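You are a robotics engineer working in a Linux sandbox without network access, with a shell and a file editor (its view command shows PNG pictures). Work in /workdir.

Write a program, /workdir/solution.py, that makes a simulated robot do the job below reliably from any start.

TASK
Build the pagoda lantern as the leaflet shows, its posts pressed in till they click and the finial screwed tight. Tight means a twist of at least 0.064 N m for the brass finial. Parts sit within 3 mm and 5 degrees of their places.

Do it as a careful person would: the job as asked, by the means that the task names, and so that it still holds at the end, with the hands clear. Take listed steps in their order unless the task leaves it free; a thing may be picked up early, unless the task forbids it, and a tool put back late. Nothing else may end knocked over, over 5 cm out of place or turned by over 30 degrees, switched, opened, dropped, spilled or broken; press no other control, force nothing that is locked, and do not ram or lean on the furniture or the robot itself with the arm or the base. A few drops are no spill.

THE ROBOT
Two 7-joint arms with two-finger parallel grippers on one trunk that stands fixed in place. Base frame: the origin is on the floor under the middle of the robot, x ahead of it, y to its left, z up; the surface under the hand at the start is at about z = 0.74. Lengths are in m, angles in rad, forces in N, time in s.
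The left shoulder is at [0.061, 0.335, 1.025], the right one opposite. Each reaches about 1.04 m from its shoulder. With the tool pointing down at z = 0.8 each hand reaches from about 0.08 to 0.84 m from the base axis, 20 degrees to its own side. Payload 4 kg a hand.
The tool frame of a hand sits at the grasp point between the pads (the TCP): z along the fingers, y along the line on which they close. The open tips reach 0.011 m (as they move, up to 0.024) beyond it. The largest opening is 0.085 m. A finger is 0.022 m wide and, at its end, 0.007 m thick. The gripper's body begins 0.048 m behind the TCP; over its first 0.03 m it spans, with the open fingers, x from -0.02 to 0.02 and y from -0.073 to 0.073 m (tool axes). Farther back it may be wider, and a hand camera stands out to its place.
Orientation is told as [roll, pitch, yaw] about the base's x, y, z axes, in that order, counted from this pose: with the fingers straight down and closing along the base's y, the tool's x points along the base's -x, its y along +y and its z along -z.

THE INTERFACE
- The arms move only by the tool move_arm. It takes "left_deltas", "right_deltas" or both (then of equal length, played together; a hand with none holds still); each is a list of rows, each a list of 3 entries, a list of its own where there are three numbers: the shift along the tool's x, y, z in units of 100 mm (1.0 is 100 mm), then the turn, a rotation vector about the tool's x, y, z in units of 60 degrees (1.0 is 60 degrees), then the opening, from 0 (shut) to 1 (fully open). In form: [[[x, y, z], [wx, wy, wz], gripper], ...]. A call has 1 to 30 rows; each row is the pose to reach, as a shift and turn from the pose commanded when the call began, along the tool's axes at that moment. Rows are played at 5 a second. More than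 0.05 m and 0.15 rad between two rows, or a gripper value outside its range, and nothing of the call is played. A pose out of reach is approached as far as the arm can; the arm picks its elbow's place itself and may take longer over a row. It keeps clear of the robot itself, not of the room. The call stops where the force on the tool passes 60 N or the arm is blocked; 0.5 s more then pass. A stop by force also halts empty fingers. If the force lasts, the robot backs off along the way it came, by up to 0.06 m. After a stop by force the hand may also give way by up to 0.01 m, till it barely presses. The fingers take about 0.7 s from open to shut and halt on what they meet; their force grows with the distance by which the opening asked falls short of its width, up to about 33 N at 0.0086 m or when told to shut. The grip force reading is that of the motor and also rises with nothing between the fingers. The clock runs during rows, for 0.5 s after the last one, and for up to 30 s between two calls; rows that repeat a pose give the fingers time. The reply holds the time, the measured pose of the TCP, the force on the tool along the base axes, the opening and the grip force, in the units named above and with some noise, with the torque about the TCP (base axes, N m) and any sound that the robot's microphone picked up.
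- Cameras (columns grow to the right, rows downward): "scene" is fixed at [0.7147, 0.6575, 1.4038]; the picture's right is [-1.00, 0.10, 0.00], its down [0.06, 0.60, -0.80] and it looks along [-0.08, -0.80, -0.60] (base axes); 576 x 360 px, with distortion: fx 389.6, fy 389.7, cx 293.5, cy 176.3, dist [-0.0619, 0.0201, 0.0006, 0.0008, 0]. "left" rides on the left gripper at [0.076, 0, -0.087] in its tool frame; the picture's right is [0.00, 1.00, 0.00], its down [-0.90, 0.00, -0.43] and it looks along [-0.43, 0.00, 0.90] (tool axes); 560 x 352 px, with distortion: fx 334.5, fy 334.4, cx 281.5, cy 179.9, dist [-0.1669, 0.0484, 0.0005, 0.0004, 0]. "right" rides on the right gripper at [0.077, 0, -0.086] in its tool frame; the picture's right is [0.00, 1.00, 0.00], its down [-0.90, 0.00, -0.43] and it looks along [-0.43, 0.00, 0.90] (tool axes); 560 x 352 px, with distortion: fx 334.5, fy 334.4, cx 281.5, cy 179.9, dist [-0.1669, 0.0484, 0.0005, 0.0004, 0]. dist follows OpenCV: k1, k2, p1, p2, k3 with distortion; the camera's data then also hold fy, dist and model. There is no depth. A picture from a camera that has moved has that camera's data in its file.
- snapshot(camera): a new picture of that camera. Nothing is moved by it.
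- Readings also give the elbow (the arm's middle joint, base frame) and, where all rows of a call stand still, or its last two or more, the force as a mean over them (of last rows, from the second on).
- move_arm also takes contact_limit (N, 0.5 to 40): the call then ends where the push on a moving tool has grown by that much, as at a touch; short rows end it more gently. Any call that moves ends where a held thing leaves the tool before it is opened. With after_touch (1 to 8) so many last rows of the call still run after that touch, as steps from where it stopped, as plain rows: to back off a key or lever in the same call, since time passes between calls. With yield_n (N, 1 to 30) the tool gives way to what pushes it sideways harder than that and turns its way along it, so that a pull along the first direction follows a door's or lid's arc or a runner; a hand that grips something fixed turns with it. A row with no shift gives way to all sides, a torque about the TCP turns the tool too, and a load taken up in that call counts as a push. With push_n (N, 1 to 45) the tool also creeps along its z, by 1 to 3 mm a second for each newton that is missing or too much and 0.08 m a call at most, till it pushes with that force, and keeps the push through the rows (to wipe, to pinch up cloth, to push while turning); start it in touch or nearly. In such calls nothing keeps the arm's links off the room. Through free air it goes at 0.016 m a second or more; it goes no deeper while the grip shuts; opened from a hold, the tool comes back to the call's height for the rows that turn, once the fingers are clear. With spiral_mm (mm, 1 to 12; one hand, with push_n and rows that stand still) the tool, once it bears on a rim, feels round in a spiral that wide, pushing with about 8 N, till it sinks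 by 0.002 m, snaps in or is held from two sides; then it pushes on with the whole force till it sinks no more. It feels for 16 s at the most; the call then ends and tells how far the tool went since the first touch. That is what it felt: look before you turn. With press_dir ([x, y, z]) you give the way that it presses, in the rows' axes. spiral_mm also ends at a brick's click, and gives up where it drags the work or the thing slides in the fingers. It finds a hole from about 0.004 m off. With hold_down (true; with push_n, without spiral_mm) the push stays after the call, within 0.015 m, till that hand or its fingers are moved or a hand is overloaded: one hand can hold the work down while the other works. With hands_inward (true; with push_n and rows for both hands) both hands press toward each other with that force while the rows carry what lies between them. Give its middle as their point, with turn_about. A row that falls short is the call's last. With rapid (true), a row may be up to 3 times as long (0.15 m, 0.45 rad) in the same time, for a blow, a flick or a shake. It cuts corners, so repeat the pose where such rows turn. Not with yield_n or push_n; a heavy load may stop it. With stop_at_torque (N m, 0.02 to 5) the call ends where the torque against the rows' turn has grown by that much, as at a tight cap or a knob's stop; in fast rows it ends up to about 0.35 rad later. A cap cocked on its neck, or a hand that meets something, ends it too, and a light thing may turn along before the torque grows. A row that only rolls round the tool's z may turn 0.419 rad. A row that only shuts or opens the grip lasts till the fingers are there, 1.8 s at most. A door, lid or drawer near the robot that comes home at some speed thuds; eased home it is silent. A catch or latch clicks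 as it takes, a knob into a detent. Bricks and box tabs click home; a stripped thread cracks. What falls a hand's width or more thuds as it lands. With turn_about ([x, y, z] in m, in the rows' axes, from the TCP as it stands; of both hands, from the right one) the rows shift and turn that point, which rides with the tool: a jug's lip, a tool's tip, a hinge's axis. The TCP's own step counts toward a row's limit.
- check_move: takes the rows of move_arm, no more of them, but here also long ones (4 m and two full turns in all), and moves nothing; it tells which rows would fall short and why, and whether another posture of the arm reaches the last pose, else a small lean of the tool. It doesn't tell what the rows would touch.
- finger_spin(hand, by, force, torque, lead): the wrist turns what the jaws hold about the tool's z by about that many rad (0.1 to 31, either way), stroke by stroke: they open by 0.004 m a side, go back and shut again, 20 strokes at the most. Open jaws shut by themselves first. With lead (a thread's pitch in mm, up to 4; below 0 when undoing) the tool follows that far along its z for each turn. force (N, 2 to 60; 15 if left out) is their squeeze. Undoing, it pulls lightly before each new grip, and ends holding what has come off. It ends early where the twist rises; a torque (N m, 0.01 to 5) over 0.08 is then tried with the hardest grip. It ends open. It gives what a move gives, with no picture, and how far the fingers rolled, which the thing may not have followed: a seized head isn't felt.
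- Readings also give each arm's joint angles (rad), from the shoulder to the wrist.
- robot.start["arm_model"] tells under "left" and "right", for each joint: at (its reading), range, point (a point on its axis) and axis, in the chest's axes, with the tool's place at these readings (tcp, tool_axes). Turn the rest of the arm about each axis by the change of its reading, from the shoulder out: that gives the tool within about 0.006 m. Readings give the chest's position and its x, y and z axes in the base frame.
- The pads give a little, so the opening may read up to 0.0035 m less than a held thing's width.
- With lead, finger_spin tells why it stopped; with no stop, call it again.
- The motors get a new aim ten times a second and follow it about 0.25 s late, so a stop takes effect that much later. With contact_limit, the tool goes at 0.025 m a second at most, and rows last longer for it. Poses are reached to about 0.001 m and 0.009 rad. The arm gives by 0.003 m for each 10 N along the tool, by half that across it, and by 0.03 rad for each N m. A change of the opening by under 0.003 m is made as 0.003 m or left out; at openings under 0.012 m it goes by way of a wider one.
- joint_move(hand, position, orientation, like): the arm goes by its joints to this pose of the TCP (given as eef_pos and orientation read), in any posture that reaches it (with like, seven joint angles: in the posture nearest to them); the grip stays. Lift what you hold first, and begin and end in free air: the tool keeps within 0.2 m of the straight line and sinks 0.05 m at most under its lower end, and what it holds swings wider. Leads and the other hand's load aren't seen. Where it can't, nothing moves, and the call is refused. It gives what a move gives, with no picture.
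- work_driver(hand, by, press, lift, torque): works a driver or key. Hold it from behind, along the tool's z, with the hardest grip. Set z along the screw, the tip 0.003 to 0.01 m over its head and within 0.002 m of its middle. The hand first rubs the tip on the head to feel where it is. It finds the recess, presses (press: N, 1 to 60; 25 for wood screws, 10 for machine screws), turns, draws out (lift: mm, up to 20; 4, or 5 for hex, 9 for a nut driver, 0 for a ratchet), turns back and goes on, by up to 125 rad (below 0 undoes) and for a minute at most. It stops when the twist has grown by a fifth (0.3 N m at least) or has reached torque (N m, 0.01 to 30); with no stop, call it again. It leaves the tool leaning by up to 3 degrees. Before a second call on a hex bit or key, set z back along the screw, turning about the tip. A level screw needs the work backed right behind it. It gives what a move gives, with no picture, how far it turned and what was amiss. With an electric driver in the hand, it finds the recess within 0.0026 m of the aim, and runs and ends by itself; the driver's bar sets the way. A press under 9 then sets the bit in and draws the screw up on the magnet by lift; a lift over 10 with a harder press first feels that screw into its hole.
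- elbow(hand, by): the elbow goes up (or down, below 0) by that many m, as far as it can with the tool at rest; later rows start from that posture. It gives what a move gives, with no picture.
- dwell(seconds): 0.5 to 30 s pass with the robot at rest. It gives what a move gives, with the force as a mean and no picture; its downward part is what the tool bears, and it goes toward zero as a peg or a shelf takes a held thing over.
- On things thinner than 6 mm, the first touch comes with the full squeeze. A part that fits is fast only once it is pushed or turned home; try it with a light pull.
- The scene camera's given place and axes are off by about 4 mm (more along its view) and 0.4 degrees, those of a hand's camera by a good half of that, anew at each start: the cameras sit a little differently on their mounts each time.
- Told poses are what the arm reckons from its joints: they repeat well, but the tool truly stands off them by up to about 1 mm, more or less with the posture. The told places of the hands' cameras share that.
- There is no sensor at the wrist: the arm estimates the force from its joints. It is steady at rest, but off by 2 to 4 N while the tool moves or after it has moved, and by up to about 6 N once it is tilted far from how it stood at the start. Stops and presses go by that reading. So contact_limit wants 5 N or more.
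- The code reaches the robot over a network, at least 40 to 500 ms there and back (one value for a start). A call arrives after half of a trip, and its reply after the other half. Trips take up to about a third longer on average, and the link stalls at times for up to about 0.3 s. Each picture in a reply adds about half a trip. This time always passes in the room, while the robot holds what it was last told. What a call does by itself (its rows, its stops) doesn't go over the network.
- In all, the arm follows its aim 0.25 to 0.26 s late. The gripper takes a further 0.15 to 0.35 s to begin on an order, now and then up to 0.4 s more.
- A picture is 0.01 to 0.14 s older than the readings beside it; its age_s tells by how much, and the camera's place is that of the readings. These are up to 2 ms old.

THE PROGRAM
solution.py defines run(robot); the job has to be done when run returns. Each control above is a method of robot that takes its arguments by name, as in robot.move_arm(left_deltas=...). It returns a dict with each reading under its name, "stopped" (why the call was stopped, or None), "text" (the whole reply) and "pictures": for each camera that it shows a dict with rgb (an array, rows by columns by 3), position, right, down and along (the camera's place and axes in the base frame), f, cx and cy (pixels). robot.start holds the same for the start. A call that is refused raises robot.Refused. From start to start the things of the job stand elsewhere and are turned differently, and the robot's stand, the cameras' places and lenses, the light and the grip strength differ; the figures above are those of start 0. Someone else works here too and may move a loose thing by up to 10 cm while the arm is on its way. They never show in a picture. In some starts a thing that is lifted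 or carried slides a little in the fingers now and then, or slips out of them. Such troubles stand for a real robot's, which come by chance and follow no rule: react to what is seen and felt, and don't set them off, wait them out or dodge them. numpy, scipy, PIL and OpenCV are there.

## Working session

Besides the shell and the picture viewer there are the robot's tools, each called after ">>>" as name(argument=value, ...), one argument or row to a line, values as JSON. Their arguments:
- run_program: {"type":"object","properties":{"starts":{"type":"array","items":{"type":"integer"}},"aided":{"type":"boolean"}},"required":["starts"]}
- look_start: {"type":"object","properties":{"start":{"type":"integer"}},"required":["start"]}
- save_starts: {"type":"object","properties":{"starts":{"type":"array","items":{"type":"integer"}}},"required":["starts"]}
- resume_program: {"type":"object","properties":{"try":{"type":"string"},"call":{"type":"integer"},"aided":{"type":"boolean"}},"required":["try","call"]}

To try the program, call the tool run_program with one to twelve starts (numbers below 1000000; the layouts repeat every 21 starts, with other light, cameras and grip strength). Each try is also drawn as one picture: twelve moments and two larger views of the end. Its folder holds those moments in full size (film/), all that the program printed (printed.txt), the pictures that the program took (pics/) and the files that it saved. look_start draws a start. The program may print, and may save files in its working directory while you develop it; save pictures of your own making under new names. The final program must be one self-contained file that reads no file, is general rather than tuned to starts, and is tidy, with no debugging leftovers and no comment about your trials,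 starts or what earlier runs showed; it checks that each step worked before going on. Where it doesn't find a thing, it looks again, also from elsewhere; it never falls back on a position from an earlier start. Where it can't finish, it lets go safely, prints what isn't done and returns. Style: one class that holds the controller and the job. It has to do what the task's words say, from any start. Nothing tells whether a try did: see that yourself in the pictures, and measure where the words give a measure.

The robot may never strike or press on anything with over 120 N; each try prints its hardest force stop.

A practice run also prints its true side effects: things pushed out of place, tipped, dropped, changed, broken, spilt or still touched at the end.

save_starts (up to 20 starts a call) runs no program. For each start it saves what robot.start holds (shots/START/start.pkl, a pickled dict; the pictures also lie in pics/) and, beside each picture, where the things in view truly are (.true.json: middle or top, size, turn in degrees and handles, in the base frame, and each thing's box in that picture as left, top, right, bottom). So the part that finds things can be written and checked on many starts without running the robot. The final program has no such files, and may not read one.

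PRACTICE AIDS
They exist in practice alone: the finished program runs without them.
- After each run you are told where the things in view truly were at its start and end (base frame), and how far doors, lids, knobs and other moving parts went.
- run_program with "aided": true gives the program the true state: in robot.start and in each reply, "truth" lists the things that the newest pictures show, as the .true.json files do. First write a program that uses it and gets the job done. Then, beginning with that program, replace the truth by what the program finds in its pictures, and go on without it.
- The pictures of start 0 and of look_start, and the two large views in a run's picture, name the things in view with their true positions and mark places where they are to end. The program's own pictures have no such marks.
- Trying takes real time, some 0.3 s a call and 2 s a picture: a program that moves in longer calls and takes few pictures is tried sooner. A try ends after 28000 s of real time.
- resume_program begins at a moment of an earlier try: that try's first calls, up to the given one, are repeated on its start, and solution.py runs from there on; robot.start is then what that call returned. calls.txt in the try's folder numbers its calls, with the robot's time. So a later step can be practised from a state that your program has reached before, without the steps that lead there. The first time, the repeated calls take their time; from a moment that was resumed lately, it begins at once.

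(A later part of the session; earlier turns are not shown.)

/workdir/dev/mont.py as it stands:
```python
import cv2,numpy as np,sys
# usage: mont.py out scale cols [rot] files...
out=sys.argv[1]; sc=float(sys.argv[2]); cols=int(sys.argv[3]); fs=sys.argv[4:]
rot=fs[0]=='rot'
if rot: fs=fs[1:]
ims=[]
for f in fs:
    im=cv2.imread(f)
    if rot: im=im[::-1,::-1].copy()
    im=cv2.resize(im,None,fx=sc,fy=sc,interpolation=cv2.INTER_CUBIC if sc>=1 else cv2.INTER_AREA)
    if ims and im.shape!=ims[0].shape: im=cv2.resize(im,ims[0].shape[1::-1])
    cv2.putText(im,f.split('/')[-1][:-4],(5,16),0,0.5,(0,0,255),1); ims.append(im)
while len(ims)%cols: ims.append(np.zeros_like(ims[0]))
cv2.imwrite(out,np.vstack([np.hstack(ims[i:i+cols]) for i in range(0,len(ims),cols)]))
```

>>> run_program(
  starts=[174,175,176,177,178,179,180,181,182,183,184,185],
)

```text
start 174: the program ran to its end; ended at 614 s after 262 calls; force stops 0; side effects: none; picture: runs/051_start174/film.png
truly, at the start (base frame, m): lantern plinth middle [0.632, 0.126, 0.756], turned -93.0 degrees; fretwork pane middle [0.589, 0.402, 0.793], turned 1.0 degrees; fretwork pane middle [0.59, 0.352, 0.793], turned 1.0 degrees; fretwork pane middle [0.591, 0.302, 0.793], turned 1.0 degrees; fretwork pane middle [0.592, 0.252, 0.793], turned 1.0 degrees; pink votive middle [0.779, 0.292, 0.77], turned -7.0 degrees; pagoda roof middle [0.775, -0.102, 0.784], turned -86.0 degrees; grooved post middle [0.573, -0.097, 0.808], turned -103.0 degrees; grooved post middle [0.559, -0.156, 0.808], turned -103.0 degrees; grooved post middle [0.618, -0.169, 0.808], turned -103.0 degrees; grooved post middle [0.632, -0.111, 0.808], turned -103.0 degrees; brass finial middle [0.515, 0.197, 0.754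], turned 123.0 degrees; pane block middle [0.591, 0.327, 0.753], turned -89.0 degrees; post block middle [0.596, -0.133, 0.751], turned -103.0 degrees; drip pan middle [0.61, -0.288, 0.765], turned -90.0 degrees; drip pan middle [0.61, -0.375, 0.765], turned -90.0 degrees
truly, at the end (base frame, m): lantern plinth middle [0.632, 0.126, 0.756], turned -93.0 degrees; fretwork pane middle [0.589, 0.402, 0.793], turned 1.0 degrees; fretwork pane middle [0.59, 0.352, 0.793], turned 1.0 degrees; fretwork pane middle [0.591, 0.302, 0.793], turned 1.0 degrees; fretwork pane middle [0.592, 0.252, 0.793], turned 1.0 degrees; pink votive middle [0.779, 0.292, 0.77], turned -7.0 degrees; pagoda roof middle [0.775, -0.102, 0.784], turned -86.0 degrees; grooved post middle [0.58, 0.079, 0.811], turned -94.0 degrees; grooved post middle [0.585, 0.179, 0.811], turned -93.0 degrees; grooved post middle [0.617, -0.169, 0.808], turned -103.0 degrees; grooved post middle [0.68, 0.074, 0.812], turned -92.0 degrees; brass finial middle [0.753, 0.386, 0.76], turned 113.0 degrees; drip pan middle [0.61, -0.462, 0.765], turned -90.0 degrees; drip pan middle [0.61, -0.375, 0.765], turned -90.0 degrees; pane block middle [0.591, 0.327, 0.753], turned -89.0 degrees; drip pan middle [0.688, -0.419, 0.765], turned -90.0 degrees
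Setback: the post slipped out of the fingers
Setback: the post is no longer where it was
Setback: the post is no longer where it was
Setback: the post is no longer where it was
Setback: the post is no longer where it was
Setback: the post is no longer where it was
Setback: the post is no longer where it was
Not done: roof, votive, finial, post, post, pane, pane, pane, pane

start 175: the program ran to its end; ended at 826 s after 392 calls; force stops 0; side effects: none; picture: runs/051_start175/film.png
truly, at the start (base frame, m): lantern plinth middle [0.676, 0.069, 0.756], turned -84.0 degrees; fretwork pane middle [0.614, 0.348, 0.793], turned -8.0 degrees; fretwork pane middle [0.607, 0.298, 0.793], turned -8.0 degrees; fretwork pane middle [0.599, 0.249, 0.793], turned -8.0 degrees; fretwork pane middle [0.592, 0.199, 0.793], turned -8.0 degrees; pink votive middle [0.718, 0.296, 0.77], turned 146.0 degrees; pagoda roof middle [0.743, -0.141, 0.784], turned -78.0 degrees; grooved post middle [0.538, -0.167, 0.808], turned -88.0 degrees; grooved post middle [0.541, -0.227, 0.808], turned -88.0 degrees; grooved post middle [0.601, -0.224, 0.808], turned -88.0 degrees; grooved post middle [0.598, -0.165, 0.808], turned -88.0 degrees; brass finial middle [0.79, 0.242, 0.754], turned -110.0 degrees; post block middle [0.569, -0.196, 0.751], turned -88.0 degrees; drip pan middle [0.61, -0.338, 0.765], turned -90.0 degrees; drip pan middle [0.61, -0.425, 0.765], turned -90.0 degrees; pane block middle [0.603, 0.273, 0.753], turned -98.0 degrees
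truly, at the end (base frame, m): lantern plinth middle [0.676, 0.069, 0.756], turned -84.0 degrees; fretwork pane middle [0.672, 0.118, 0.811], turned 6.0 degrees; pagoda roof middle [0.677, 0.069, 0.904], turned -84.0 degrees; grooved post middle [0.721, 0.123, 0.811], turned 5.0 degrees; grooved post middle [0.622, 0.114, 0.811], turned -85.0 degrees; brass finial middle [0.771, 0.166, 0.754], turned -133.0 degrees; drip pan middle [0.61, -0.425, 0.765], turned -90.0 degrees; drip pan middle [0.61, -0.512, 0.765], turned -90.0 degrees; drip pan middle [0.61, -0.338, 0.765], turned -90.0 degrees; drip pan middle [0.688, -0.469, 0.765], turned -90.0 degrees; drip pan middle [0.688, -0.381, 0.765], turned -90.0 degrees; pane block middle [0.603, 0.273, 0.753], turned -98.0 degrees; peg board middle [0.7, -0.425, 0.753], turned -90.0 degrees; plain brass cup middle [0.785, -0.425, 0.771], turned -90.0 degrees; post block middle [0.569, -0.196, 0.751], turned -88.0 degrees; plain brass cup middle [0.785, -0.485, 0.771], turned -90.0 degrees
Setback: the finial slipped out of the fingers
Setback: the hands can't bring the finial to its place
Setback: the hands can't bring the finial to its place
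Setback: the hands can't bring the finial to its place
Setback: the hands can't bring the finial to its place
Setback: the hands can't bring the finial to its place
Setback: the hands can't bring the finial to its place
Setback: the hands can't bring the finial to its place
Not done: finial

start 176: the program ran to its end; ended at 1037 s after 457 calls; force stops 0; side effects: none; picture: runs/051_start176/film.png
truly, at the start (base frame, m): lantern plinth middle [0.71, -0.023, 0.756], turned 85.0 degrees; fretwork pane middle [0.597, 0.264, 0.793], turned 3.0 degrees; fretwork pane middle [0.6, 0.214, 0.793], turned 3.0 degrees; fretwork pane middle [0.602, 0.165, 0.793], turned 3.0 degrees; fretwork pane middle [0.605, 0.115, 0.793], turned 3.0 degrees; pink votive middle [0.805, 0.12, 0.77], turned -171.0 degrees; pagoda roof middle [0.768, -0.223, 0.784], turned -92.0 degrees; grooved post middle [0.572, -0.251, 0.808], turned -97.0 degrees; grooved post middle [0.565, -0.311, 0.808], turned -97.0 degrees; grooved post middle [0.624, -0.318, 0.808], turned -97.0 degrees; grooved post middle [0.631, -0.258, 0.808], turned -97.0 degrees; brass finial middle [0.592, -0.179, 0.754], turned -99.0 degrees; drip pan middle [0.61, -0.438, 0.765], turned -90.0 degrees; post block middle [0.598, -0.285, 0.751], turned -97.0 degrees; drip pan middle [0.61, -0.525, 0.765], turned -90.0 degrees; pane block middle [0.601, 0.189, 0.753], turned -87.0 degrees
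truly, at the end (base frame, m): lantern plinth middle [0.711, -0.022, 0.756], turned 71.0 degrees; fretwork pane middle [0.665, -0.005, 0.811], turned 72.0 degrees; fretwork pane middle [0.727, 0.026, 0.811], turned -19.0 degrees; pagoda roof middle [0.712, -0.021, 0.904], turned -108.0 degrees; grooved post middle [0.775, 0.01, 0.811], turned -107.0 degrees; grooved post middle [0.648, -0.053, 0.811], turned -109.0 degrees; grooved post middle [0.68, 0.042, 0.811], turned -19.0 degrees; brass finial middle [0.712, -0.021, 0.959], turned 104.0 degrees; drip pan middle [0.61, -0.438, 0.765], turned -90.0 degrees; drip pan middle [0.61, -0.525, 0.765], turned -90.0 degrees; drip pan middle [0.688, -0.481, 0.765], turned -90.0 degrees; drip pan middle [0.61, -0.612, 0.765], turned -90.0 degrees; post block middle [0.598, -0.285, 0.751], turned -97.0 degrees; drip pan middle [0.688, -0.569, 0.765], turned -90.0 degrees; peg board middle [0.7, -0.525, 0.753], turned -90.0 degrees; plain brass cup middle [0.785, -0.465, 0.771], turned -90.0 degrees
Setback: the finial is no longer where it was
Done: the lantern is built.

start 177: the program ran to its end; ended at 1093 s after 434 calls; force stops 0; side effects: none; picture: runs/051_start177/film.png
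truly, at the start (base frame, m): lantern plinth middle [0.59, 0.001, 0.756], turned -8.0 degrees; fretwork pane middle [0.593, 0.363, 0.793], turned -3.0 degrees; fretwork pane middle [0.591, 0.313, 0.793], turned -3.0 degrees; fretwork pane middle [0.588, 0.263, 0.793], turned -3.0 degrees; fretwork pane middle [0.585, 0.213, 0.793], turned -3.0 degrees; pink votive middle [0.697, 0.153, 0.77], turned -145.0 degrees; pagoda roof middle [0.786, -0.157, 0.784], turned -87.0 degrees; grooved post middle [0.553, -0.157, 0.808], turned -71.0 degrees; grooved post middle [0.572, -0.214, 0.808], turned -71.0 degrees; grooved post middle [0.628, -0.195, 0.808], turned -71.0 degrees; grooved post middle [0.609, -0.138, 0.808], turned -71.0 degrees; brass finial middle [0.772, 0.145, 0.754], turned 129.0 degrees; pane block middle [0.589, 0.288, 0.753], turned -93.0 degrees; drip pan middle [0.61, -0.338, 0.765], turned -90.0 degrees; post block middle [0.591, -0.176, 0.751], turned -71.0 degrees; drip pan middle [0.61, -0.425, 0.765], turned -90.0 degrees
truly, at the end (base frame, m): lantern plinth middle [0.59, 0.001, 0.756], turned -8.0 degrees; fretwork pane middle [0.541, 0.008, 0.811], turned -98.0 degrees; fretwork pane middle [0.597, 0.051, 0.811], turned -8.0 degrees; pink votive middle [0.591, 0.001, 0.794], turned -152.0 degrees; pagoda roof middle [0.59, 0.001, 0.904], turned -98.0 degrees; grooved post middle [0.533, -0.041, 0.811], turned -10.0 degrees; grooved post middle [0.647, 0.043, 0.811], turned -99.0 degrees; grooved post middle [0.548, 0.058, 0.811], turned -7.0 degrees; brass finial middle [0.59, 0.001, 0.959], turned -147.0 degrees; drip pan middle [0.61, -0.425, 0.765], turned -90.0 degrees; drip pan middle [0.61, -0.512, 0.765], turned -90.0 degrees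; drip pan middle [0.61, -0.338, 0.765], turned -90.0 degrees; drip pan middle [0.688, -0.469, 0.765], turned -90.0 degrees; drip pan middle [0.688, -0.381, 0.765], turned -90.0 degrees; pane block middle [0.589, 0.287, 0.753], turned -93.0 degrees; peg board middle [0.7, -0.425, 0.753], turned -90.0 degrees
Setback: the finial is no longer where it was
Done: the lantern is built.

start 178: the program ran to its end; ended at 901 s after 398 calls; force stops 0; side effects: none; picture: runs/051_start178/film.png
truly, at the start (base frame, m): lantern plinth middle [0.645, -0.032, 0.756], turned -104.0 degrees; fretwork pane middle [0.597, 0.253, 0.793], turned 0.0 degrees; fretwork pane middle [0.597, 0.203, 0.793], turned 0.0 degrees; fretwork pane middle [0.597, 0.153, 0.793], turned 0.0 degrees; fretwork pane middle [0.597, 0.103, 0.793], turned 0.0 degrees; pink votive middle [0.746, 0.145, 0.77], turned 173.0 degrees; pagoda roof middle [0.77, -0.215, 0.784], turned -90.0 degrees; grooved post middle [0.573, -0.224, 0.808], turned -84.0 degrees; grooved post middle [0.579, -0.284, 0.808], turned -84.0 degrees; grooved post middle [0.639, -0.278, 0.808], turned -84.0 degrees; grooved post middle [0.633, -0.219, 0.808], turned -84.0 degrees; brass finial middle [0.786, 0.05, 0.754], turned -43.0 degrees; pane block middle [0.597, 0.178, 0.753], turned -90.0 degrees; post block middle [0.606, -0.251, 0.751], turned -84.0 degrees; drip pan middle [0.61, -0.438, 0.765], turned -90.0 degrees; drip pan middle [0.61, -0.525, 0.765], turned -90.0 degrees
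truly, at the end (base frame, m): lantern plinth middle [0.648, -0.031, 0.756], turned -106.0 degrees; fretwork pane middle [0.635, -0.078, 0.811], turned -16.0 degrees; pink votive middle [0.649, -0.031, 0.794], turned 164.0 degrees; pagoda roof middle [0.648, -0.031, 0.904], turned -106.0 degrees; grooved post middle [0.682, -0.093, 0.811], turned -107.0 degrees; grooved post middle [0.586, -0.065, 0.811], turned -106.0 degrees; brass finial middle [0.648, -0.031, 0.959], turned 77.0 degrees; drip pan middle [0.61, -0.438, 0.765], turned -90.0 degrees; drip pan middle [0.61, -0.525, 0.765], turned -90.0 degrees; drip pan middle [0.688, -0.481, 0.765], turned -90.0 degrees; drip pan middle [0.61, -0.612, 0.765], turned -90.0 degrees; drip pan middle [0.688, -0.569, 0.765], turned -90.0 degrees; peg board middle [0.7, -0.525, 0.753], turned -90.0 degrees; post block middle [0.605, -0.251, 0.751], turned -85.0 degrees; plain brass cup middle [0.785, -0.405, 0.771], turned -90.0 degrees; pane block middle [0.597, 0.178, 0.753], turned -90.0 degrees
Done: the lantern is built.

start 179: the program ran to its end; ended at 1022 s after 416 calls; force stops 0; side effects: none; picture: runs/051_start179/film.png
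truly, at the start (base frame, m): lantern plinth middle [0.642, 0.024, 0.756], turned -91.0 degrees; fretwork pane middle [0.636, 0.293, 0.793], turned 7.0 degrees; fretwork pane middle [0.642, 0.244, 0.793], turned 7.0 degrees; fretwork pane middle [0.648, 0.194, 0.793], turned 7.0 degrees; fretwork pane middle [0.654, 0.144, 0.793], turned 7.0 degrees; pink votive middle [0.837, 0.073, 0.77], turned 19.0 degrees; pagoda roof middle [0.815, -0.126, 0.784], turned -93.0 degrees; grooved post middle [0.587, -0.186, 0.808], turned -89.0 degrees; grooved post middle [0.588, -0.246, 0.808], turned -89.0 degrees; grooved post middle [0.648, -0.245, 0.808], turned -89.0 degrees; grooved post middle [0.647, -0.185, 0.808], turned -89.0 degrees; brass finial middle [0.764, 0.174, 0.754], turned -116.0 degrees; post block middle [0.618, -0.215, 0.751], turned -89.0 degrees; drip pan middle [0.66, -0.388, 0.765], turned -90.0 degrees; drip pan middle [0.66, -0.475, 0.765], turned -90.0 degrees; drip pan middle [0.738, -0.431, 0.765], turned -90.0 degrees
truly, at the end (base frame, m): lantern plinth middle [0.642, 0.024, 0.756], turned -91.0 degrees; fretwork pane middle [0.643, 0.074, 0.811], turned -1.0 degrees; pink votive middle [0.643, 0.025, 0.794], turned 75.0 degrees; pagoda roof middle [0.642, 0.025, 0.904], turned -90.0 degrees; grooved post middle [0.593, 0.075, 0.811], turned -91.0 degrees; grooved post middle [0.693, 0.074, 0.811], turned -91.0 degrees; brass finial middle [0.642, 0.025, 0.959], turned 112.0 degrees; drip pan middle [0.66, -0.475, 0.765], turned -90.0 degrees; drip pan middle [0.66, -0.388, 0.765], turned -90.0 degrees; drip pan middle [0.66, -0.562, 0.765], turned -90.0 degrees; drip pan middle [0.738, -0.431, 0.765], turned -90.0 degrees; drip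 pan middle [0.738, -0.519, 0.765], turned -90.0 degrees; peg board middle [0.75, -0.475, 0.753], turned -90.0 degrees; post block middle [0.617, -0.215, 0.751], turned -89.0 degrees; pane block middle [0.646, 0.215, 0.753], turned -83.0 degrees; plain brass cup middle [0.835, -0.475, 0.771], turned -90.0 degrees
Setback: the pane is not in its place
Setback: the finial slipped out of the fingers
Done: the lantern is built.

start 180: the program ran to its end; ended at 1230 s after 512 calls; force stops 0; side effects: none; picture: runs/051_start180/film.png
truly, at the start (base frame, m): lantern plinth middle [0.651, 0.014, 0.756], turned -175.0 degrees; fretwork pane middle [0.646, 0.305, 0.793], turned -7.0 degrees; fretwork pane middle [0.639, 0.256, 0.793], turned -7.0 degrees; fretwork pane middle [0.633, 0.206, 0.793], turned -7.0 degrees; fretwork pane middle [0.627, 0.156, 0.793], turned -7.0 degrees; pink votive middle [0.785, 0.02, 0.77], turned -6.0 degrees; pagoda roof middle [0.836, -0.179, 0.784], turned -88.0 degrees; grooved post middle [0.611, -0.136, 0.808], turned -69.0 degrees; grooved post middle [0.633, -0.192, 0.808], turned -69.0 degrees; grooved post middle [0.689, -0.17, 0.808], turned -69.0 degrees; grooved post middle [0.667, -0.114, 0.808], turned -69.0 degrees; brass finial middle [0.693, -0.285, 0.754], turned -83.0 degrees; pane block middle [0.636, 0.231, 0.753], turned -97.0 degrees; post block middle [0.65, -0.153, 0.751], turned -69.0 degrees; drip pan middle [0.66, -0.388, 0.765], turned -90.0 degrees; drip pan middle [0.66, -0.475, 0.765], turned -90.0 degrees
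truly, at the end (base frame, m): lantern plinth middle [0.651, 0.014, 0.756], turned -175.0 degrees; fretwork pane middle [0.655, -0.037, 0.811], turned 5.0 degrees; pink votive middle [0.65, 0.013, 0.794], turned 159.0 degrees; pagoda roof middle [0.651, 0.013, 0.904], turned -85.0 degrees; grooved post middle [0.705, -0.032, 0.811], turned -84.0 degrees; grooved post middle [0.605, -0.04, 0.811], turned -85.0 degrees; brass finial middle [0.651, 0.013, 0.959], turned 154.0 degrees; drip pan middle [0.66, -0.475, 0.765], turned -90.0 degrees; drip pan middle [0.66, -0.388, 0.765], turned -90.0 degrees; drip pan middle [0.66, -0.562, 0.765], turned -90.0 degrees; drip pan middle [0.738, -0.431, 0.765], turned -90.0 degrees; drip pan middle [0.738, -0.519, 0.765], turned -90.0 degrees; peg board middle [0.75, -0.475, 0.753], turned -90.0 degrees; pane block middle [0.634, 0.228, 0.753], turned -97.0 degrees; plain brass cup middle [0.835, -0.475, 0.771], turned -90.0 degrees; plain brass cup middle [0.835, -0.415, 0.771], turned -90.0 degrees
Setback: the votive slipped out of the fingers
Setback: the hands can't bring the votive to its place
Setback: the left hand was stopped on its way
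Setback: the pane is not in its place
Done: the lantern is built.

start 181: the program ran to its end; ended at 617 s after 287 calls; force stops 0; side effects: none; picture: runs/051_start181/film.png
truly, at the start (base frame, m): lantern plinth middle [0.595, -0.105, 0.756], turned -92.0 degrees; fretwork pane middle [0.6, 0.17, 0.793], turned -4.0 degrees; fretwork pane middle [0.597, 0.12, 0.793], turned -4.0 degrees; fretwork pane middle [0.593, 0.07, 0.793], turned -4.0 degrees; fretwork pane middle [0.59, 0.02, 0.793], turned -4.0 degrees; pink votive middle [0.813, 0.135, 0.77], turned -135.0 degrees; pagoda roof middle [0.773, -0.263, 0.784], turned -90.0 degrees; grooved post middle [0.564, -0.321, 0.808], turned -85.0 degrees; grooved post middle [0.569, -0.381, 0.808], turned -85.0 degrees; grooved post middle [0.629, -0.375, 0.808], turned -85.0 degrees; grooved post middle [0.624, -0.316, 0.808], turned -85.0 degrees; brass finial middle [0.713, -0.042, 0.754], turned -106.0 degrees; pane block middle [0.595, 0.095, 0.753], turned -94.0 degrees; post block middle [0.597, -0.348, 0.751], turned -85.0 degrees; drip pan middle [0.61, -0.488, 0.765], turned -90.0 degrees; drip pan middle [0.61, -0.575, 0.765], turned -90.0 degrees
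truly, at the end (base frame, m): lantern plinth middle [0.595, -0.106, 0.756], turned -92.0 degrees; fretwork pane middle [0.6, 0.17, 0.793], turned -4.0 degrees; fretwork pane middle [0.597, 0.12, 0.793], turned -4.0 degrees; fretwork pane middle [0.577, -0.238, 0.753], turned 29.0 degrees; fretwork pane middle [0.59, 0.018, 0.793], turned -4.0 degrees; pink votive middle [0.596, -0.106, 0.794], turned -165.0 degrees; pagoda roof middle [0.773, -0.263, 0.784], turned -90.0 degrees; grooved post middle [0.647, -0.057, 0.811], turned -93.0 degrees; grooved post middle [0.643, -0.157, 0.811], turned -93.0 degrees; grooved post middle [0.547, -0.054, 0.811], turned -93.0 degrees; grooved post middle [0.543, -0.154, 0.811], turned -92.0 degrees; brass finial middle [0.705, 0.211, 0.76], turned 99.0 degrees; drip pan middle [0.61, -0.488, 0.765], turned -90.0 degrees; drip pan middle [0.61, -0.575, 0.765], turned -90.0 degrees; post block middle [0.596, -0.348, 0.751], turned -85.0 degrees; drip pan middle [0.688, -0.531, 0.765], turned -90.0 degrees
Setback: the pane slipped out of the fingers
Setback: the pane is not to be seen
Setback: the pane is not to be seen
Setback: the pane is not to be seen
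Setback: the pane is not to be seen
Setback: the pane is not to be seen
Setback: the pane is not to be seen
Not done: roof, finial, pane, pane, pane, pane

start 182: the program ran to its end; ended at 994 s after 457 calls; force stops 0; side effects: none; picture: runs/051_start182/film.png
truly, at the start (base frame, m): lantern plinth middle [0.722, 0.076, 0.756], turned 174.0 degrees; fretwork pane middle [0.624, 0.349, 0.793], turned -6.0 degrees; fretwork pane middle [0.619, 0.299, 0.793], turned -6.0 degrees; fretwork pane middle [0.614, 0.249, 0.793], turned -6.0 degrees; fretwork pane middle [0.61, 0.199, 0.793], turned -6.0 degrees; pink votive middle [0.848, 0.183, 0.77], turned 171.0 degrees; pagoda roof middle [0.747, -0.118, 0.784], turned -91.0 degrees; grooved post middle [0.552, -0.136, 0.808], turned -97.0 degrees; grooved post middle [0.545, -0.195, 0.808], turned -97.0 degrees; grooved post middle [0.604, -0.203, 0.808], turned -97.0 degrees; grooved post middle [0.611, -0.143, 0.808], turned -97.0 degrees; brass finial middle [0.551, 0.093, 0.754], turned 121.0 degrees; drip pan middle [0.61, -0.338, 0.765], turned -90.0 degrees; post block middle [0.578, -0.169, 0.751], turned -97.0 degrees; drip pan middle [0.61, -0.425, 0.765], turned -90.0 degrees; drip pan middle [0.688, -0.381, 0.765], turned -90.0 degrees
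truly, at the end (base frame, m): pagoda roof middle [0.709, 0.083, 0.904], turned -75.0 degrees; brass finial middle [0.709, 0.083, 0.959], turned 106.0 degrees; drip pan middle [0.61, -0.425, 0.765], turned -90.0 degrees; drip pan middle [0.61, -0.512, 0.765], turned -90.0 degrees; drip pan middle [0.61, -0.338, 0.765], turned -90.0 degrees; drip pan middle [0.688, -0.469, 0.765], turned -90.0 degrees; drip pan middle [0.688, -0.381, 0.765], turned -90.0 degrees; peg board middle [0.7, -0.425, 0.753], turned -90.0 degrees; pane block middle [0.617, 0.274, 0.753], turned -96.0 degrees; post block middle [0.577, -0.169, 0.751], turned -97.0 degrees
Setback: the votive slipped out of the fingers
Done: the lantern is built.

start 183: the program ran to its end; ended at 850 s after 343 calls; force stops 0; side effects: none; picture: runs/051_start183/film.png
truly, at the start (base frame, m): lantern plinth middle [0.677, 0.11, 0.756], turned -84.0 degrees; fretwork pane middle [0.591, 0.402, 0.793], turned 1.0 degrees; fretwork pane middle [0.592, 0.352, 0.793], turned 1.0 degrees; fretwork pane middle [0.593, 0.302, 0.793], turned 1.0 degrees; fretwork pane middle [0.594, 0.252, 0.793], turned 1.0 degrees; pink votive middle [0.711, 0.334, 0.77], turned -91.0 degrees; pagoda roof middle [0.762, -0.107, 0.784], turned -84.0 degrees; grooved post middle [0.567, -0.076, 0.808], turned -93.0 degrees; grooved post middle [0.564, -0.136, 0.808], turned -93.0 degrees; grooved post middle [0.624, -0.139, 0.808], turned -93.0 degrees; grooved post middle [0.627, -0.08, 0.808], turned -93.0 degrees; brass finial middle [0.815, 0.092, 0.754], turned -52.0 degrees; pane block middle [0.593, 0.327, 0.753], turned -89.0 degrees; drip pan middle [0.61, -0.288, 0.765], turned -90.0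 degrees; post block middle [0.596, -0.108, 0.751], turned -93.0 degrees; drip pan middle [0.61, -0.375, 0.765], turned -90.0 degrees
truly, at the end (base frame, m): lantern plinth middle [0.677, 0.11, 0.756], turned -85.0 degrees; fretwork pane middle [0.673, 0.16, 0.811], turned 5.0 degrees; fretwork pane middle [0.681, 0.061, 0.811], turned 5.0 degrees; fretwork pane middle [0.627, 0.106, 0.811], turned -85.0 degrees; pink votive middle [0.678, 0.11, 0.794], turned -98.0 degrees; pagoda roof middle [0.677, 0.11, 0.904], turned -86.0 degrees; grooved post middle [0.623, 0.156, 0.811], turned -86.0 degrees; grooved post middle [0.631, 0.056, 0.811], turned -85.0 degrees; grooved post middle [0.731, 0.065, 0.811], turned -85.0 degrees; brass finial middle [0.677, 0.11, 0.959], turned 60.0 degrees; drip pan middle [0.61, -0.462, 0.765], turned -90.0 degrees; drip pan middle [0.61, -0.375, 0.765], turned -90.0 degrees; pane block middle [0.593, 0.327, 0.753], turned -89.0 degrees; drip pan middle [0.688, -0.419, 0.765], turned -90.0 degrees; drip pan middle [0.61, -0.288, 0.765], turned -90.0 degrees; drip pan middle [0.688, -0.331, 0.765], turned -90.0 degrees
Done: the lantern is built.

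start 184: the program ran to its end; ended at 1007 s after 408 calls; force stops 0; side effects: none; picture: runs/051_start184/film.png
truly, at the start (base frame, m): lantern plinth middle [0.64, -0.07, 0.756], turned -92.0 degrees; fretwork pane middle [0.58, 0.214, 0.793], turned -3.0 degrees; fretwork pane middle [0.578, 0.165, 0.793], turned -3.0 degrees; fretwork pane middle [0.575, 0.115, 0.793], turned -3.0 degrees; fretwork pane middle [0.573, 0.065, 0.793], turned -3.0 degrees; pink votive middle [0.772, -0.013, 0.77], turned 60.0 degrees; pagoda roof middle [0.783, -0.279, 0.784], turned -64.0 degrees; grooved post middle [0.557, -0.319, 0.808], turned -84.0 degrees; grooved post middle [0.563, -0.378, 0.808], turned -84.0 degrees; grooved post middle [0.623, -0.373, 0.808], turned -84.0 degrees; grooved post middle [0.617, -0.313, 0.808], turned -84.0 degrees; brass finial middle [0.762, -0.096, 0.754], turned -106.0 degrees; post block middle [0.59, -0.346, 0.751], turned -84.0 degrees; drip pan middle [0.61, -0.488, 0.765], turned -90.0 degrees; pane block middle [0.577, 0.14, 0.753], turned -93.0 degrees; drip pan middle [0.61, -0.575, 0.765], turned -90.0 degrees
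truly, at the end (base frame, m): lantern plinth middle [0.64, -0.07, 0.756], turned -92.0 degrees; fretwork pane middle [0.642, -0.02, 0.811], turned -2.0 degrees; fretwork pane middle [0.639, -0.121, 0.811], turned -2.0 degrees; grooved post middle [0.692, -0.022, 0.811], turned -93.0 degrees; grooved post middle [0.589, -0.119, 0.811], turned -92.0 degrees; brass finial middle [0.64, -0.07, 0.959], turned -127.0 degrees; drip pan middle [0.61, -0.488, 0.765], turned -90.0 degrees; post block middle [0.589, -0.346, 0.751], turned -84.0 degrees; drip pan middle [0.61, -0.575, 0.765], turned -90.0 degrees; drip pan middle [0.688, -0.531, 0.765], turned -90.0 degrees; drip pan middle [0.61, -0.662, 0.765], turned -90.0 degrees; drip pan middle [0.688, -0.619, 0.765], turned -90.0 degrees; peg board middle [0.7, -0.575, 0.753], turned -90.0 degrees; pane block middle [0.576, 0.14, 0.753], turned -93.0 degrees; gift tray middle [0.78, 0.57, 0.755], turned -90.0 degrees
Setback: the left hand was stopped on its way
Done: the lantern is built.

start 185: the program ran to its end; ended at 815 s after 374 calls; force stops 0; side effects: none; picture: runs/051_start185/film.png
truly, at the start (base frame, m): lantern plinth middle [0.644, -0.01, 0.756], turned -90.0 degrees; fretwork pane middle [0.588, 0.27, 0.793], turned -3.0 degrees; fretwork pane middle [0.585, 0.22, 0.793], turned -3.0 degrees; fretwork pane middle [0.582, 0.17, 0.793], turned -3.0 degrees; fretwork pane middle [0.579, 0.12, 0.793], turned -3.0 degrees; pink votive middle [0.695, 0.154, 0.77], turned -117.0 degrees; pagoda roof middle [0.772, -0.205, 0.784], turned -85.0 degrees; grooved post middle [0.582, -0.147, 0.808], turned -104.0 degrees; grooved post middle [0.567, -0.205, 0.808], turned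 -104.0 degrees; grooved post middle [0.626, -0.22, 0.808], turned -104.0 degrees; grooved post middle [0.64, -0.161, 0.808], turned -104.0 degrees; brass finial middle [0.791, -0.057, 0.754], turned -110.0 degrees; pane block middle [0.584, 0.195, 0.753], turned -93.0 degrees; post block middle [0.604, -0.183, 0.751], turned -104.0 degrees; drip pan middle [0.61, -0.438, 0.765], turned -90.0 degrees; drip pan middle [0.61, -0.525, 0.765], turned -90.0 degrees
truly, at the end (base frame, m): lantern plinth middle [0.644, -0.01, 0.756], turned -90.0 degrees; fretwork pane middle [0.644, 0.04, 0.811], turned 0.0 degrees; fretwork pane middle [0.594, -0.01, 0.811], turned -90.0 degrees; fretwork pane middle [0.644, -0.06, 0.811], turned 0.0 degrees; fretwork pane middle [0.695, -0.01, 0.811], turned 90.0 degrees; pink votive middle [0.644, -0.01, 0.794], turned -117.0 degrees; pagoda roof middle [0.644, -0.009, 0.904], turned -90.0 degrees; grooved post middle [0.594, 0.04, 0.811], turned -90.0 degrees; grooved post middle [0.694, 0.04, 0.811], turned -90.0 degrees; grooved post middle [0.594, -0.06, 0.811], turned -88.0 degrees; grooved post middle [0.694, -0.06, 0.811], turned -91.0 degrees; brass finial middle [0.742, -0.111, 0.754], turned 9.0 degrees; drip pan middle [0.61, -0.438, 0.765], turned -90.0 degrees; drip pan middle [0.61, -0.525, 0.765], turned -90.0 degrees; drip pan middle [0.688, -0.481, 0.765], turned -90.0 degrees; drip pan middle [0.61, -0.612, 0.765], turned -90.0 degrees
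Setback: the finial slipped out of the fingers
Setback: the hands can't bring the finial to its place
Setback: the hands can't bring the finial to its place
Setback: the hands can't bring the finial to its place
Setback: the hands can't bring the finial to its place
Setback: the hands can't bring the finial to its place
Setback: the hands can't bring the finial to its place
Setback: the hands can't bring the finial to its place
Not done: finial
```

```bash
cd /workdir; for s in 174 175 181 185; do ls runs/051_start$s/pics | grep png | tr '\n' ' ' | sed 's/.png//g'; echo; done
```

```text
000_left 000_right 000_scene 006_right 009_right 011_right 014_right 018_left 020_left 023_left 025_left 028_left 030_left 033_left 035_left 041_right 043_right 046_right 048_right 055_left 060_left 074_left 079_left 081_left 100_left 104_left 107_left 125_left 129_left 131_left 136_left 138_left 140_left 143_left 146_right 148_right 150_right 153_right 157_left 159_left 161_left 163_left 167_left 170_left 172_left 174_left 177_left 180_right 182_right 184_right 186_right 192_left 195_left 197_left 200_left 202_left 205_right 207_right 209_right 211_right 217_left 220_left 222_left 224_left 227_left 230_right 232_right 234_right 240_right 246_left 252_left 254_left 256_left 259_left 262_right 264_right 266_right 268_right 274_left 277_left 279_left 281_left 283_left 287_right 289_right 291_right 293_right 299_left 
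000_left 000_right 000_scene 006_right 009_right 011_right 014_right 018_left 020_left 023_left 025_left 028_left 030_left 033_left 035_left 042_right 045_right 047_right 050_right 058_left 063_left 068_left 070_left 073_left 075_left 079_right 081_right 083_right 086_right 090_left 092_left 095_left 097_left 102_left 106_left 109_left 126_left 130_left 133_left 154_right 158_right 160_right 176_right 180_right 182_right 202_left 206_left 208_left 215_left 218_left 222_left 225_left 234_left 236_left 241_left 243_left 253_left 255_left 259_left 261_left 271_left 279_left 284_left 286_left 298_left 303_right 306_right 311_right 313_right 321_right 324_right 326_right 328_right 331_right 335_left 337_left 339_left 341_left 343_left 345_left 348_left 350_left 353_right 355_right 357_right 359_right 361_right 363_right 366_right 368_right 371_left 373_left 375_left 377_left 379_left 381_left 383_left 386_left 389_right 391_right 393_right 395_right 397_right 399_right 401_right 407_right 410_left 412_left 414_left 419_left 421_left 424_left 426_left 428_left 431_right 433_right 435_right 437_right 
000_left 000_right 000_scene 006_left 009_left 011_left 014_left 018_right 020_right 023_right 025_right 028_right 030_right 033_right 035_right 041_left 043_left 046_left 048_left 053_left 058_left 072_right 077_right 080_right 097_right 101_right 103_right 125_right 129_right 132_right 146_right 151_right 153_right 173_left 177_left 179_left 188_left 195_right 199_right 201_right 211_right 213_right 215_right 218_right 222_left 224_left 226_left 228_left 231_left 233_left 235_left 237_left 240_right 242_right 245_right 247_right 249_right 251_right 253_right 255_right 259_left 261_left 263_left 268_left 271_left 273_left 275_left 277_left 280_right 282_right 284_right 290_right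 292_right 294_right 296_right 298_right 302_left 304_left 306_left 308_left 310_left 312_left 314_left 317_left 320_right 322_right 324_right 326_right 
000_left 000_right 000_scene 006_right 009_right 011_right 014_right 018_left 020_left 023_left 025_left 028_left 030_left 033_left 035_left 042_right 045_right 047_right 050_right 054_right 059_right 064_right 066_right 069_right 071_right 075_left 077_left 079_left 082_left 087_right 089_right 092_right 094_right 100_left 105_left 107_left 125_left 130_left 132_left 150_right 154_right 157_right 171_right 175_right 177_right 193_left 197_left 199_left 205_left 212_right 216_right 218_right 226_right 231_left 236_left 238_left 244_left 246_left 251_left 253_left 263_left 265_left 269_left 271_left 281_left 287_right 291_right 295_right 297_right 302_right 305_right 307_right 310_right 312_right 316_left 318_left 320_left 322_left 325_left 327_left 329_left 331_left 334_right 336_right 338_right 340_right 343_right 345_right 347_right 349_right 352_left 354_left 356_left 358_left 361_left 363_left 365_left 367_left 370_right 372_right 374_right 376_right 378_right 381_right 383_right 388_right 391_left 393_left 395_left 401_left 403_left 405_left 407_left 409_left 412_right 414_right 416_right 419_right 
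```

```bash
cd /workdir; cat src/c_plan.py
```

```text
    # ---------------------------------------------------------------- planning

    def strain(self, hand, tools, least_bend=0.2):
        """How awkward each pose of the tool is for an arm; infinite where it is out of reach."""
        x, y, z, point = np.moveaxis(tools[..., :3, :], -1, 0)
        span = point - WRIST * z - self.shoulder[hand]
        reach, along = np.linalg.norm(span, axis=-1), unit(span)
        down = unit(along * along[..., 2:] - UP)
        cosine = np.clip((FOREARM ** 2 + reach ** 2 - UPPER_ARM ** 2) / (2 * FOREARM * reach), -1, 1)[..., None]
        forearm = cosine * along + np.sqrt(1 - cosine ** 2) * down
        bend = np.arccos(np.clip((forearm * z).sum(-1), -1, 1))
        roll = np.arctan2((forearm * y).sum(-1), (forearm * x).sum(-1))
        level = np.cross(along, down)
        twist = np.arctan2((z * level).sum(-1), (z * np.cross(level, forearm)).sum(-1))
        lean, side = np.arcsin(np.clip(x[..., 2], -1, 1)), np.arcsin(np.clip(y[..., 2], -1, 1))
        cost = ((np.maximum(reach - 0.68, 0) / 0.04) ** 2 + (np.maximum(reach - 0.722, 0) / 0.002) ** 2
                + (roll / 2.2) ** 2 + (twist / 1.5) ** 2 + (np.maximum(0.8 - bend, 0) / 0.4) ** 2
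                + ((lean - 0.2) / 0.5) ** 2 + (side / 0.1) ** 2)
        possible = ((reach < self.reach) & (reach > 0.32) & (bend > least_bend) & (bend < 1.92) & (abs(roll) < 2.6)
                    & (abs(twist) < 1.9) & (z[..., 2] < -0.45) & (lean > -0.66) & (abs(side) < 0.2))
        return np.where(possible, cost, np.inf)

    def heights(self, things):
        """The map of how high things stand on the table."""
        heights = self.clutter.copy()
        solids = [placed(thing.pose, box_points(box)) for thing in things for box in BOXES[thing.kind]]
        for corners in sorted(solids, key=lambda corners: corners[:, 2].max()):
            cells = np.round((corners[:, 1::-1] - MAP_CORNER[::-1]) / CELL * 16).astype(np.int32)
            cv2.fillConvexPoly(heights, cv2.convexHull(cells), float(corners[:, 2].max()), shift=4)
        return np.maximum(heights, self.clutter)

    @staticmethod
    def padded(heights, margin):
        """A map of heights that has grown by a margin to all sides."""
        size = 2 * int(margin / CELL) + 1
        return cv2.dilate(heights, np.ones((size, size), np.uint8)) + margin

    @staticmethod
    def headroom(tools, points, heights):
        """How far the tool could sink from each pose before one of the points meets the map."""
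        spots = placed(tools.astype(np.float32), points.astype(np.float32))
        return (spots[..., 2] - look_up(heights, spots)).min(-1)

    def crowding(self, tools, opening, things):
        """The cost of standing so near to the things; infinite where the hand would touch them."""
        fingers, body = hand_points(opening)
        heights = self.heights(things)
        cost = np.zeros(len(tools))
        for margin, price in ((0.0025, np.inf), (0.005, 2.0), (0.009, 1.0)):
            fine, wide = self.padded(heights, margin), self.padded(heights, margin + 0.004)
            fine[fine < TABLE + margin + 0.001] = TABLE + 0.002
            open_yet = np.flatnonzero(cost == 0)
            for part in np.array_split(open_yet, len(open_yet) // 2000 + 1):
                near = np.minimum(self.headroom(tools[part], fingers, fine), self.headroom(tools[part], body, wide))
                cost[part[near < 0]] = price
        return cost

    def arch(self, hand, start, end, points, heights):
        """Poses that lead from the start to above the end, no higher than the points need to clear the map."""
        ground = np.concatenate([[start], self.line(hand, start, end, 0.008, 0.045)])
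        needed = ground[:, 2, 3] - np.minimum(self.headroom(ground, points, heights), 0)
        ramps = 0.012 * abs(np.subtract.outer(*[np.arange(len(ground))] * 2))
        needed = (needed - ramps).max(1)
        needed = np.minimum(np.maximum.accumulate(needed), np.maximum.accumulate(needed[::-1])[::-1])
        top = raised(ground, needed - ground[:, 2, 3])
        final = raised(end, max(-self.headroom(end, points, heights), 0))
        return np.array([*self.line(hand, start, top[0], 0.02), *top[:-1:3], top[-1],
                         *self.line(hand, top[-1], final, 0.025)])

    def route(self, hand, start, end, things, held=None, opening=None):
        """Poses that lead over all things to above the end, by a detour where the arm needs one."""
        heights = self.padded(self.heights(things), 0.013)
        if held:
            boxes = [placed(np.linalg.inv(held.grip), box_points(box, 5)) for box in BOXES[held.thing.kind]]
            points, heights = np.vstack([*hand_points(held.rule.gap), *boxes]), heights + held.rule.slide
        else:
            points = np.vstack(hand_points(self.opening[hand]) + hand_points(opening or self.opening[hand]))
        direct = self.arch(hand, start, end, points, heights)
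        if np.isfinite(self.strain(hand, direct)).all():
            return direct
        for share, lean in ((0.5, 0.4), (0.0, 0.4), (1.0, 0.4)):
            between = start + share * (end - start)
            stop = tool(*between[:2, 3], max(start[2, 3], end[2, 3]), self.bearing(hand, between), lean)
            first = self.arch(hand, start, stop, points, heights)
            detour = np.concatenate([first, self.arch(hand, first[-1], end, points, heights)])
            if np.isfinite(self.strain(hand, detour)).all():
                return detour
        return direct

    @staticmethod
    def grips(kind, rule, stance):
        """Poses of the tool that would hold a thing that stands or lies like this, in the thing's frame.

        The plinth is held by the flats of its ring; a lying post may also be held crosswise anywhere down its length.
        """
        ways = (np.arange(rule.ways) + (0.5 if kind == "plinth" else 0.0)) * 2 * np.pi / rule.ways
        if rule.by_ends:
            ways, sides, shifts, skews = np.meshgrid(ways, [-np.pi / 2, np.pi / 2], [-0.006, 0.0, 0.006], rule.skews)
            frames = (tool(z=rule.height, yaw=ways, side=sides) @ pose(shifts, yaw=skews)).reshape(-1, 4, 4)
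        else:
            downs = np.arange(0.0, 0.09, 0.0135) if kind == "post" and not upright(stance) else [0.0]
            ways, leans, downs = np.meshgrid(ways, np.arange(-31, 32) / 10, downs)
            frames = tool(z=rule.height - downs, yaw=ways, lean=leans)[(downs == 0) | (abs(np.sin(leans)) > 0.8)]
        points, tip = stance @ frames, fingertip(rule.width)
        ahead, aside, along = points[:, 2, :3].T
        points = points[(ahead > -0.6) & (abs(aside) < 0.2) & (along < -np.cos(rule.lean))]
        tools = points @ pose(z=rule.depth - tip)
        lowest = placed(tools, box_points((PAD, rule.gap / 2 + 0.007, tip, tip)))[..., 2].min(-1)
        foot = stance[2, 3] if upright(stance) else points[:, 2, 3] - GRIPS[kind].width / 2
        tools[:, 2, 3] += np.maximum(foot + rule.floor - lowest, 0)
        return np.linalg.inv(stance) @ tools

    def handling(self, rule, poses, grips, things):
        """The cost of holding a thing among others and lifting it off, for each hand, pose of the thing and grip."""
        tools = poses[:, None] @ grips
        cost = np.array([self.strain(hand, tools) + self.strain(hand, raised(tools, rule.lift)) for hand in HANDS]) / 2
        usable = np.isfinite(cost).any(0)
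        cost[:, usable] += self.crowding(tools[usable], rule.gap, things)
        return cost

    def onward(self, kind, poses, goals, later, things):
        """The least cost of moving a thing from each of these poses to a goal, with the goal's later cost."""
        if not len(poses) or not len(goals):
            return np.full(len(poses), np.inf)
        rule = GRIPS[kind]
        grips = self.grips(kind, rule, poses[0])
        putting = (self.handling(rule, goals, grips, things) + later[:, None]).min(1)
        usable = np.isfinite(putting).any(0)
        cost = self.handling(rule, poses, grips[usable], things) + putting[:, None, usable]
        return cost.min((0, 2), initial=np.inf)

    def plan(self, choices, goals, things, later=None):
        """The easiest way to take one of the choices to one of the goals, or None."""
        holds = [(thing, table[thing.kind]) for table in (GRIPS, OTHER_GRIPS) for thing in choices
                 if thing.kind in table]
        options = []
        for thing, rule in holds:
            others = [other for other in things if other is not thing]
            grips = self.grips(thing.kind, rule, thing.pose)
            taking = self.handling(rule, thing.pose[None], grips, others)
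            usable = np.isfinite(taking).any((0, 1))
            grips = grips[usable]
            cost = taking[..., usable] + self.handling(rule, goals, grips, others) + rule.price
            if later is not None:
                cost += later[:, None]
            for index in np.argsort(cost, axis=None)[:min(60, np.isfinite(cost).sum())]:
                hand, goal, grip = np.unravel_index(index, cost.shape)
                options.append(Record(cost=cost[hand, goal, grip], hand=HANDS[hand], thing=thing, others=others,
                                      goal=goal, grip=grips[grip], rule=rule))
        for plan in sorted(options, key=lambda option: option.cost):
            take, put = plan.thing.pose @ plan.grip, goals[plan.goal] @ plan.grip
            if np.isfinite(self.strain(plan.hand, self.route(plan.hand, take, put, plan.others, plan))).all():
                return plan
        return None

    def easiest(self, tools, things=None):
        """The hand, and the pose among these, that suit best for work with shut fingers."""
        crowded = 0.0 if things is None else self.crowding(tools, 0.0, things)
        costs = np.array([self.strain(hand, raised(tools, 0.02)) + crowded for hand in HANDS])
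        if not np.isfinite(costs).any():
            raise Setback("a place is out of reach")
        hand, index = np.unravel_index(costs.argmin(), costs.shape)
        return HANDS[hand], tools[index]

    @staticmethod
    def loose(kind, things):
        """The things of a kind that are not on the plinth, which is the first of all things."""
        return [thing for thing in things if thing.kind == kind and thing.holder is not things[0]]

    def free_seats(self, kind, things):
        """The seats of a kind that are still empty, in the plinth's frame."""
        plinth = things[0]
        taken = [thing.pose for thing in things if thing.kind == kind and thing.holder is plinth]
        return [seat for seat in seats(kind) if all(distance(plinth.pose @ seat[0], other) > 0.02 for other in taken)]

    def next_plan(self, parts, things):
        """The way to fill the hardest free seat that one of these like parts can fill at one go, or None."""
        kind, plans = parts[0].kind, []
        choices = [part for part in parts if upright(part.pose) or kind == "post"]
        for seat in self.free_seats(kind, things):
            plan = self.plan(choices, things[0].pose @ seat, things)
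            if plan:
                plans.append(Record(**vars(plan), seat=seat[plan.goal]))
        return max(plans, key=lambda plan: plan.cost, default=None)

    def rehearse(self, place):
        """Plans the lantern with its plinth at a place: the hardest step's cost, and all things after it."""
        planner = copy(self)
        things, hardest, planner.reach = deepcopy(self.things), 0.0, REACH - SPARE_REACH
        things[0].pose = place
        for kind in ("post", "votive", "pane", "roof"):
            for thing in self.loose(kind, things):
                plan = Record(thing=thing, seat=seats(kind)[0][0], cost=0.0)
                if kind in ("post", "pane"):
                    plan = planner.next_plan(self.loose(kind, things), things)
                if plan is None:
                    return np.inf, things
                plan.thing.pose, plan.thing.holder, hardest = place @ plan.seat, things[0], max(hardest, plan.cost)
        return hardest, things

    def plinth_places(self):
        """Clear places near the plinth, those first from which its sides are easiest to reach."""
        plinth = self.plinth
        shifts = [(0.0, 0.0)] + [(r * np.cos(a), r * np.sin(a)) for r in (0.015, 0.03, 0.044, 0.07, 0.1)
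                                 for a in np.arange(12) * np.pi / 6]
        moves = np.array([(*shift, turn) for shift in shifts for turn in (0, -0.15, 0.15, -0.3, 0.3, -0.45, 0.45)])
        places = pose(moves[:, 0], moves[:, 1]) @ plinth.pose @ pose(yaw=moves[:, 2])
        size = np.hypot(moves[:, 0], moves[:, 1])
        cost = 15 * size + 10 * (size > 0.045) + abs(moves[:, 2])
        grips = tool(z=GRIPS["pane"].height + 0.13, lean=np.arange(7) / 10)
        cost += np.max([np.min([self.strain(hand, places[:, None, None] @ seat[:, None] @ grips).min((1, 2))
                                for hand in HANDS], 0) for seat in seats("pane")], 0)
        others = self.heights([thing for thing in self.things if thing is not plinth])
        outline = box_points(BOXES["plinth"][0], 15)
        for margin, price in ((0.02, 0.5), (0.006, np.inf)):
            cost[self.headroom(places, outline, self.padded(others, margin)) < -margin - 0.002] += price
        return places[np.argsort(cost)[:np.isfinite(cost).sum()]]

    def spots(self, things, count=14):
        """Points of the bare table with much room round them, and not far from the robot or the plinth."""
        free = self.bare & (self.heights(things) <= TABLE)
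        room = cv2.distanceTransform(np.pad(free, 1).astype(np.uint8), cv2.DIST_L2, 5)[1:-1, 1:-1] * CELL
        points = MAP_CORNER + CELL * np.dstack(np.indices(MAP_SIZE))
        stretch = np.min([np.linalg.norm(points - self.shoulder[hand][:2], axis=-1) for hand in HANDS], 0) - 0.68
        detour = np.linalg.norm(points - self.plinth.pose[:2, 3], axis=-1) - 0.4
        score = np.minimum(room, 0.08) - 0.5 * np.maximum(stretch, 0) - 0.2 * np.maximum(detour, 0)
        score[room < 0.035] = -np.inf
        spots = []
        while len(spots) < count and np.isfinite(score).any():
            spots.append(points[np.unravel_index(score.argmax(), MAP_SIZE)])
            score[np.linalg.norm(points - spots[-1], axis=-1) < 0.03] = -np.inf
        if not spots:
            raise Setback("there is no room on the table")
        return np.array(spots)

    def stopovers(self, thing, goals, others):
        """Poses on the table by way of which a thing can get to the goals among others, and the cost from each."""
        around = others + [other for other in self.things if other is not thing]
        x, y = self.spots(around).T[:, :, None]
        floor = self.padded(self.heights(around), 0.008)

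        def spread(stance):
            poses = (pose(x, y, 0.0, np.arange(16) * np.pi / 8) @ stance).reshape(-1, 4, 4)
            return poses, self.headroom(poses, box_points(BOXES[thing.kind][0], 9), floor) > -0.018

        def usable(poses, clear, cost):
            keep = clear & np.isfinite(cost)
            return poses[keep], cost[keep] + STOPOVER

        poses, cost = goals, np.zeros(len(goals))
        if thing.kind not in ("post", "pane"):
            standing, clear = spread(pose(z=TABLE))
            alike = 16 if GRIPS[thing.kind].ways > 4 else 1
            onward = np.repeat(self.onward(thing.kind, standing[::alike], poses, cost, others), alike)
            poses, cost = usable(standing, clear, onward)
        if not upright(thing.pose):
            lying, clear = spread(stances(thing.kind)[-1])
            lying, further = usable(lying, clear, self.onward(thing.kind, lying, poses, cost, others))
            poses, cost = np.concatenate([poses, lying]), np.concatenate([cost, further])
        return poses[cost > 0], cost[cost > 0]
```

```bash
cd /workdir; A=runs/051_start174/pics; B=runs/051_start175/pics; C=runs/051_start185/pics; D=runs/051_start181/pics; python3 dev/mont.py view/f051.png 1.0 3 $A/{131_left,138_left,157_left,163_left,167_left,192_left}.png $B/{313_right,345_left,350_left}.png $C/{297_right,307_right,312_right}.png $D/{201_right,211_right,213_right}.png
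```

```text
(no output)
```

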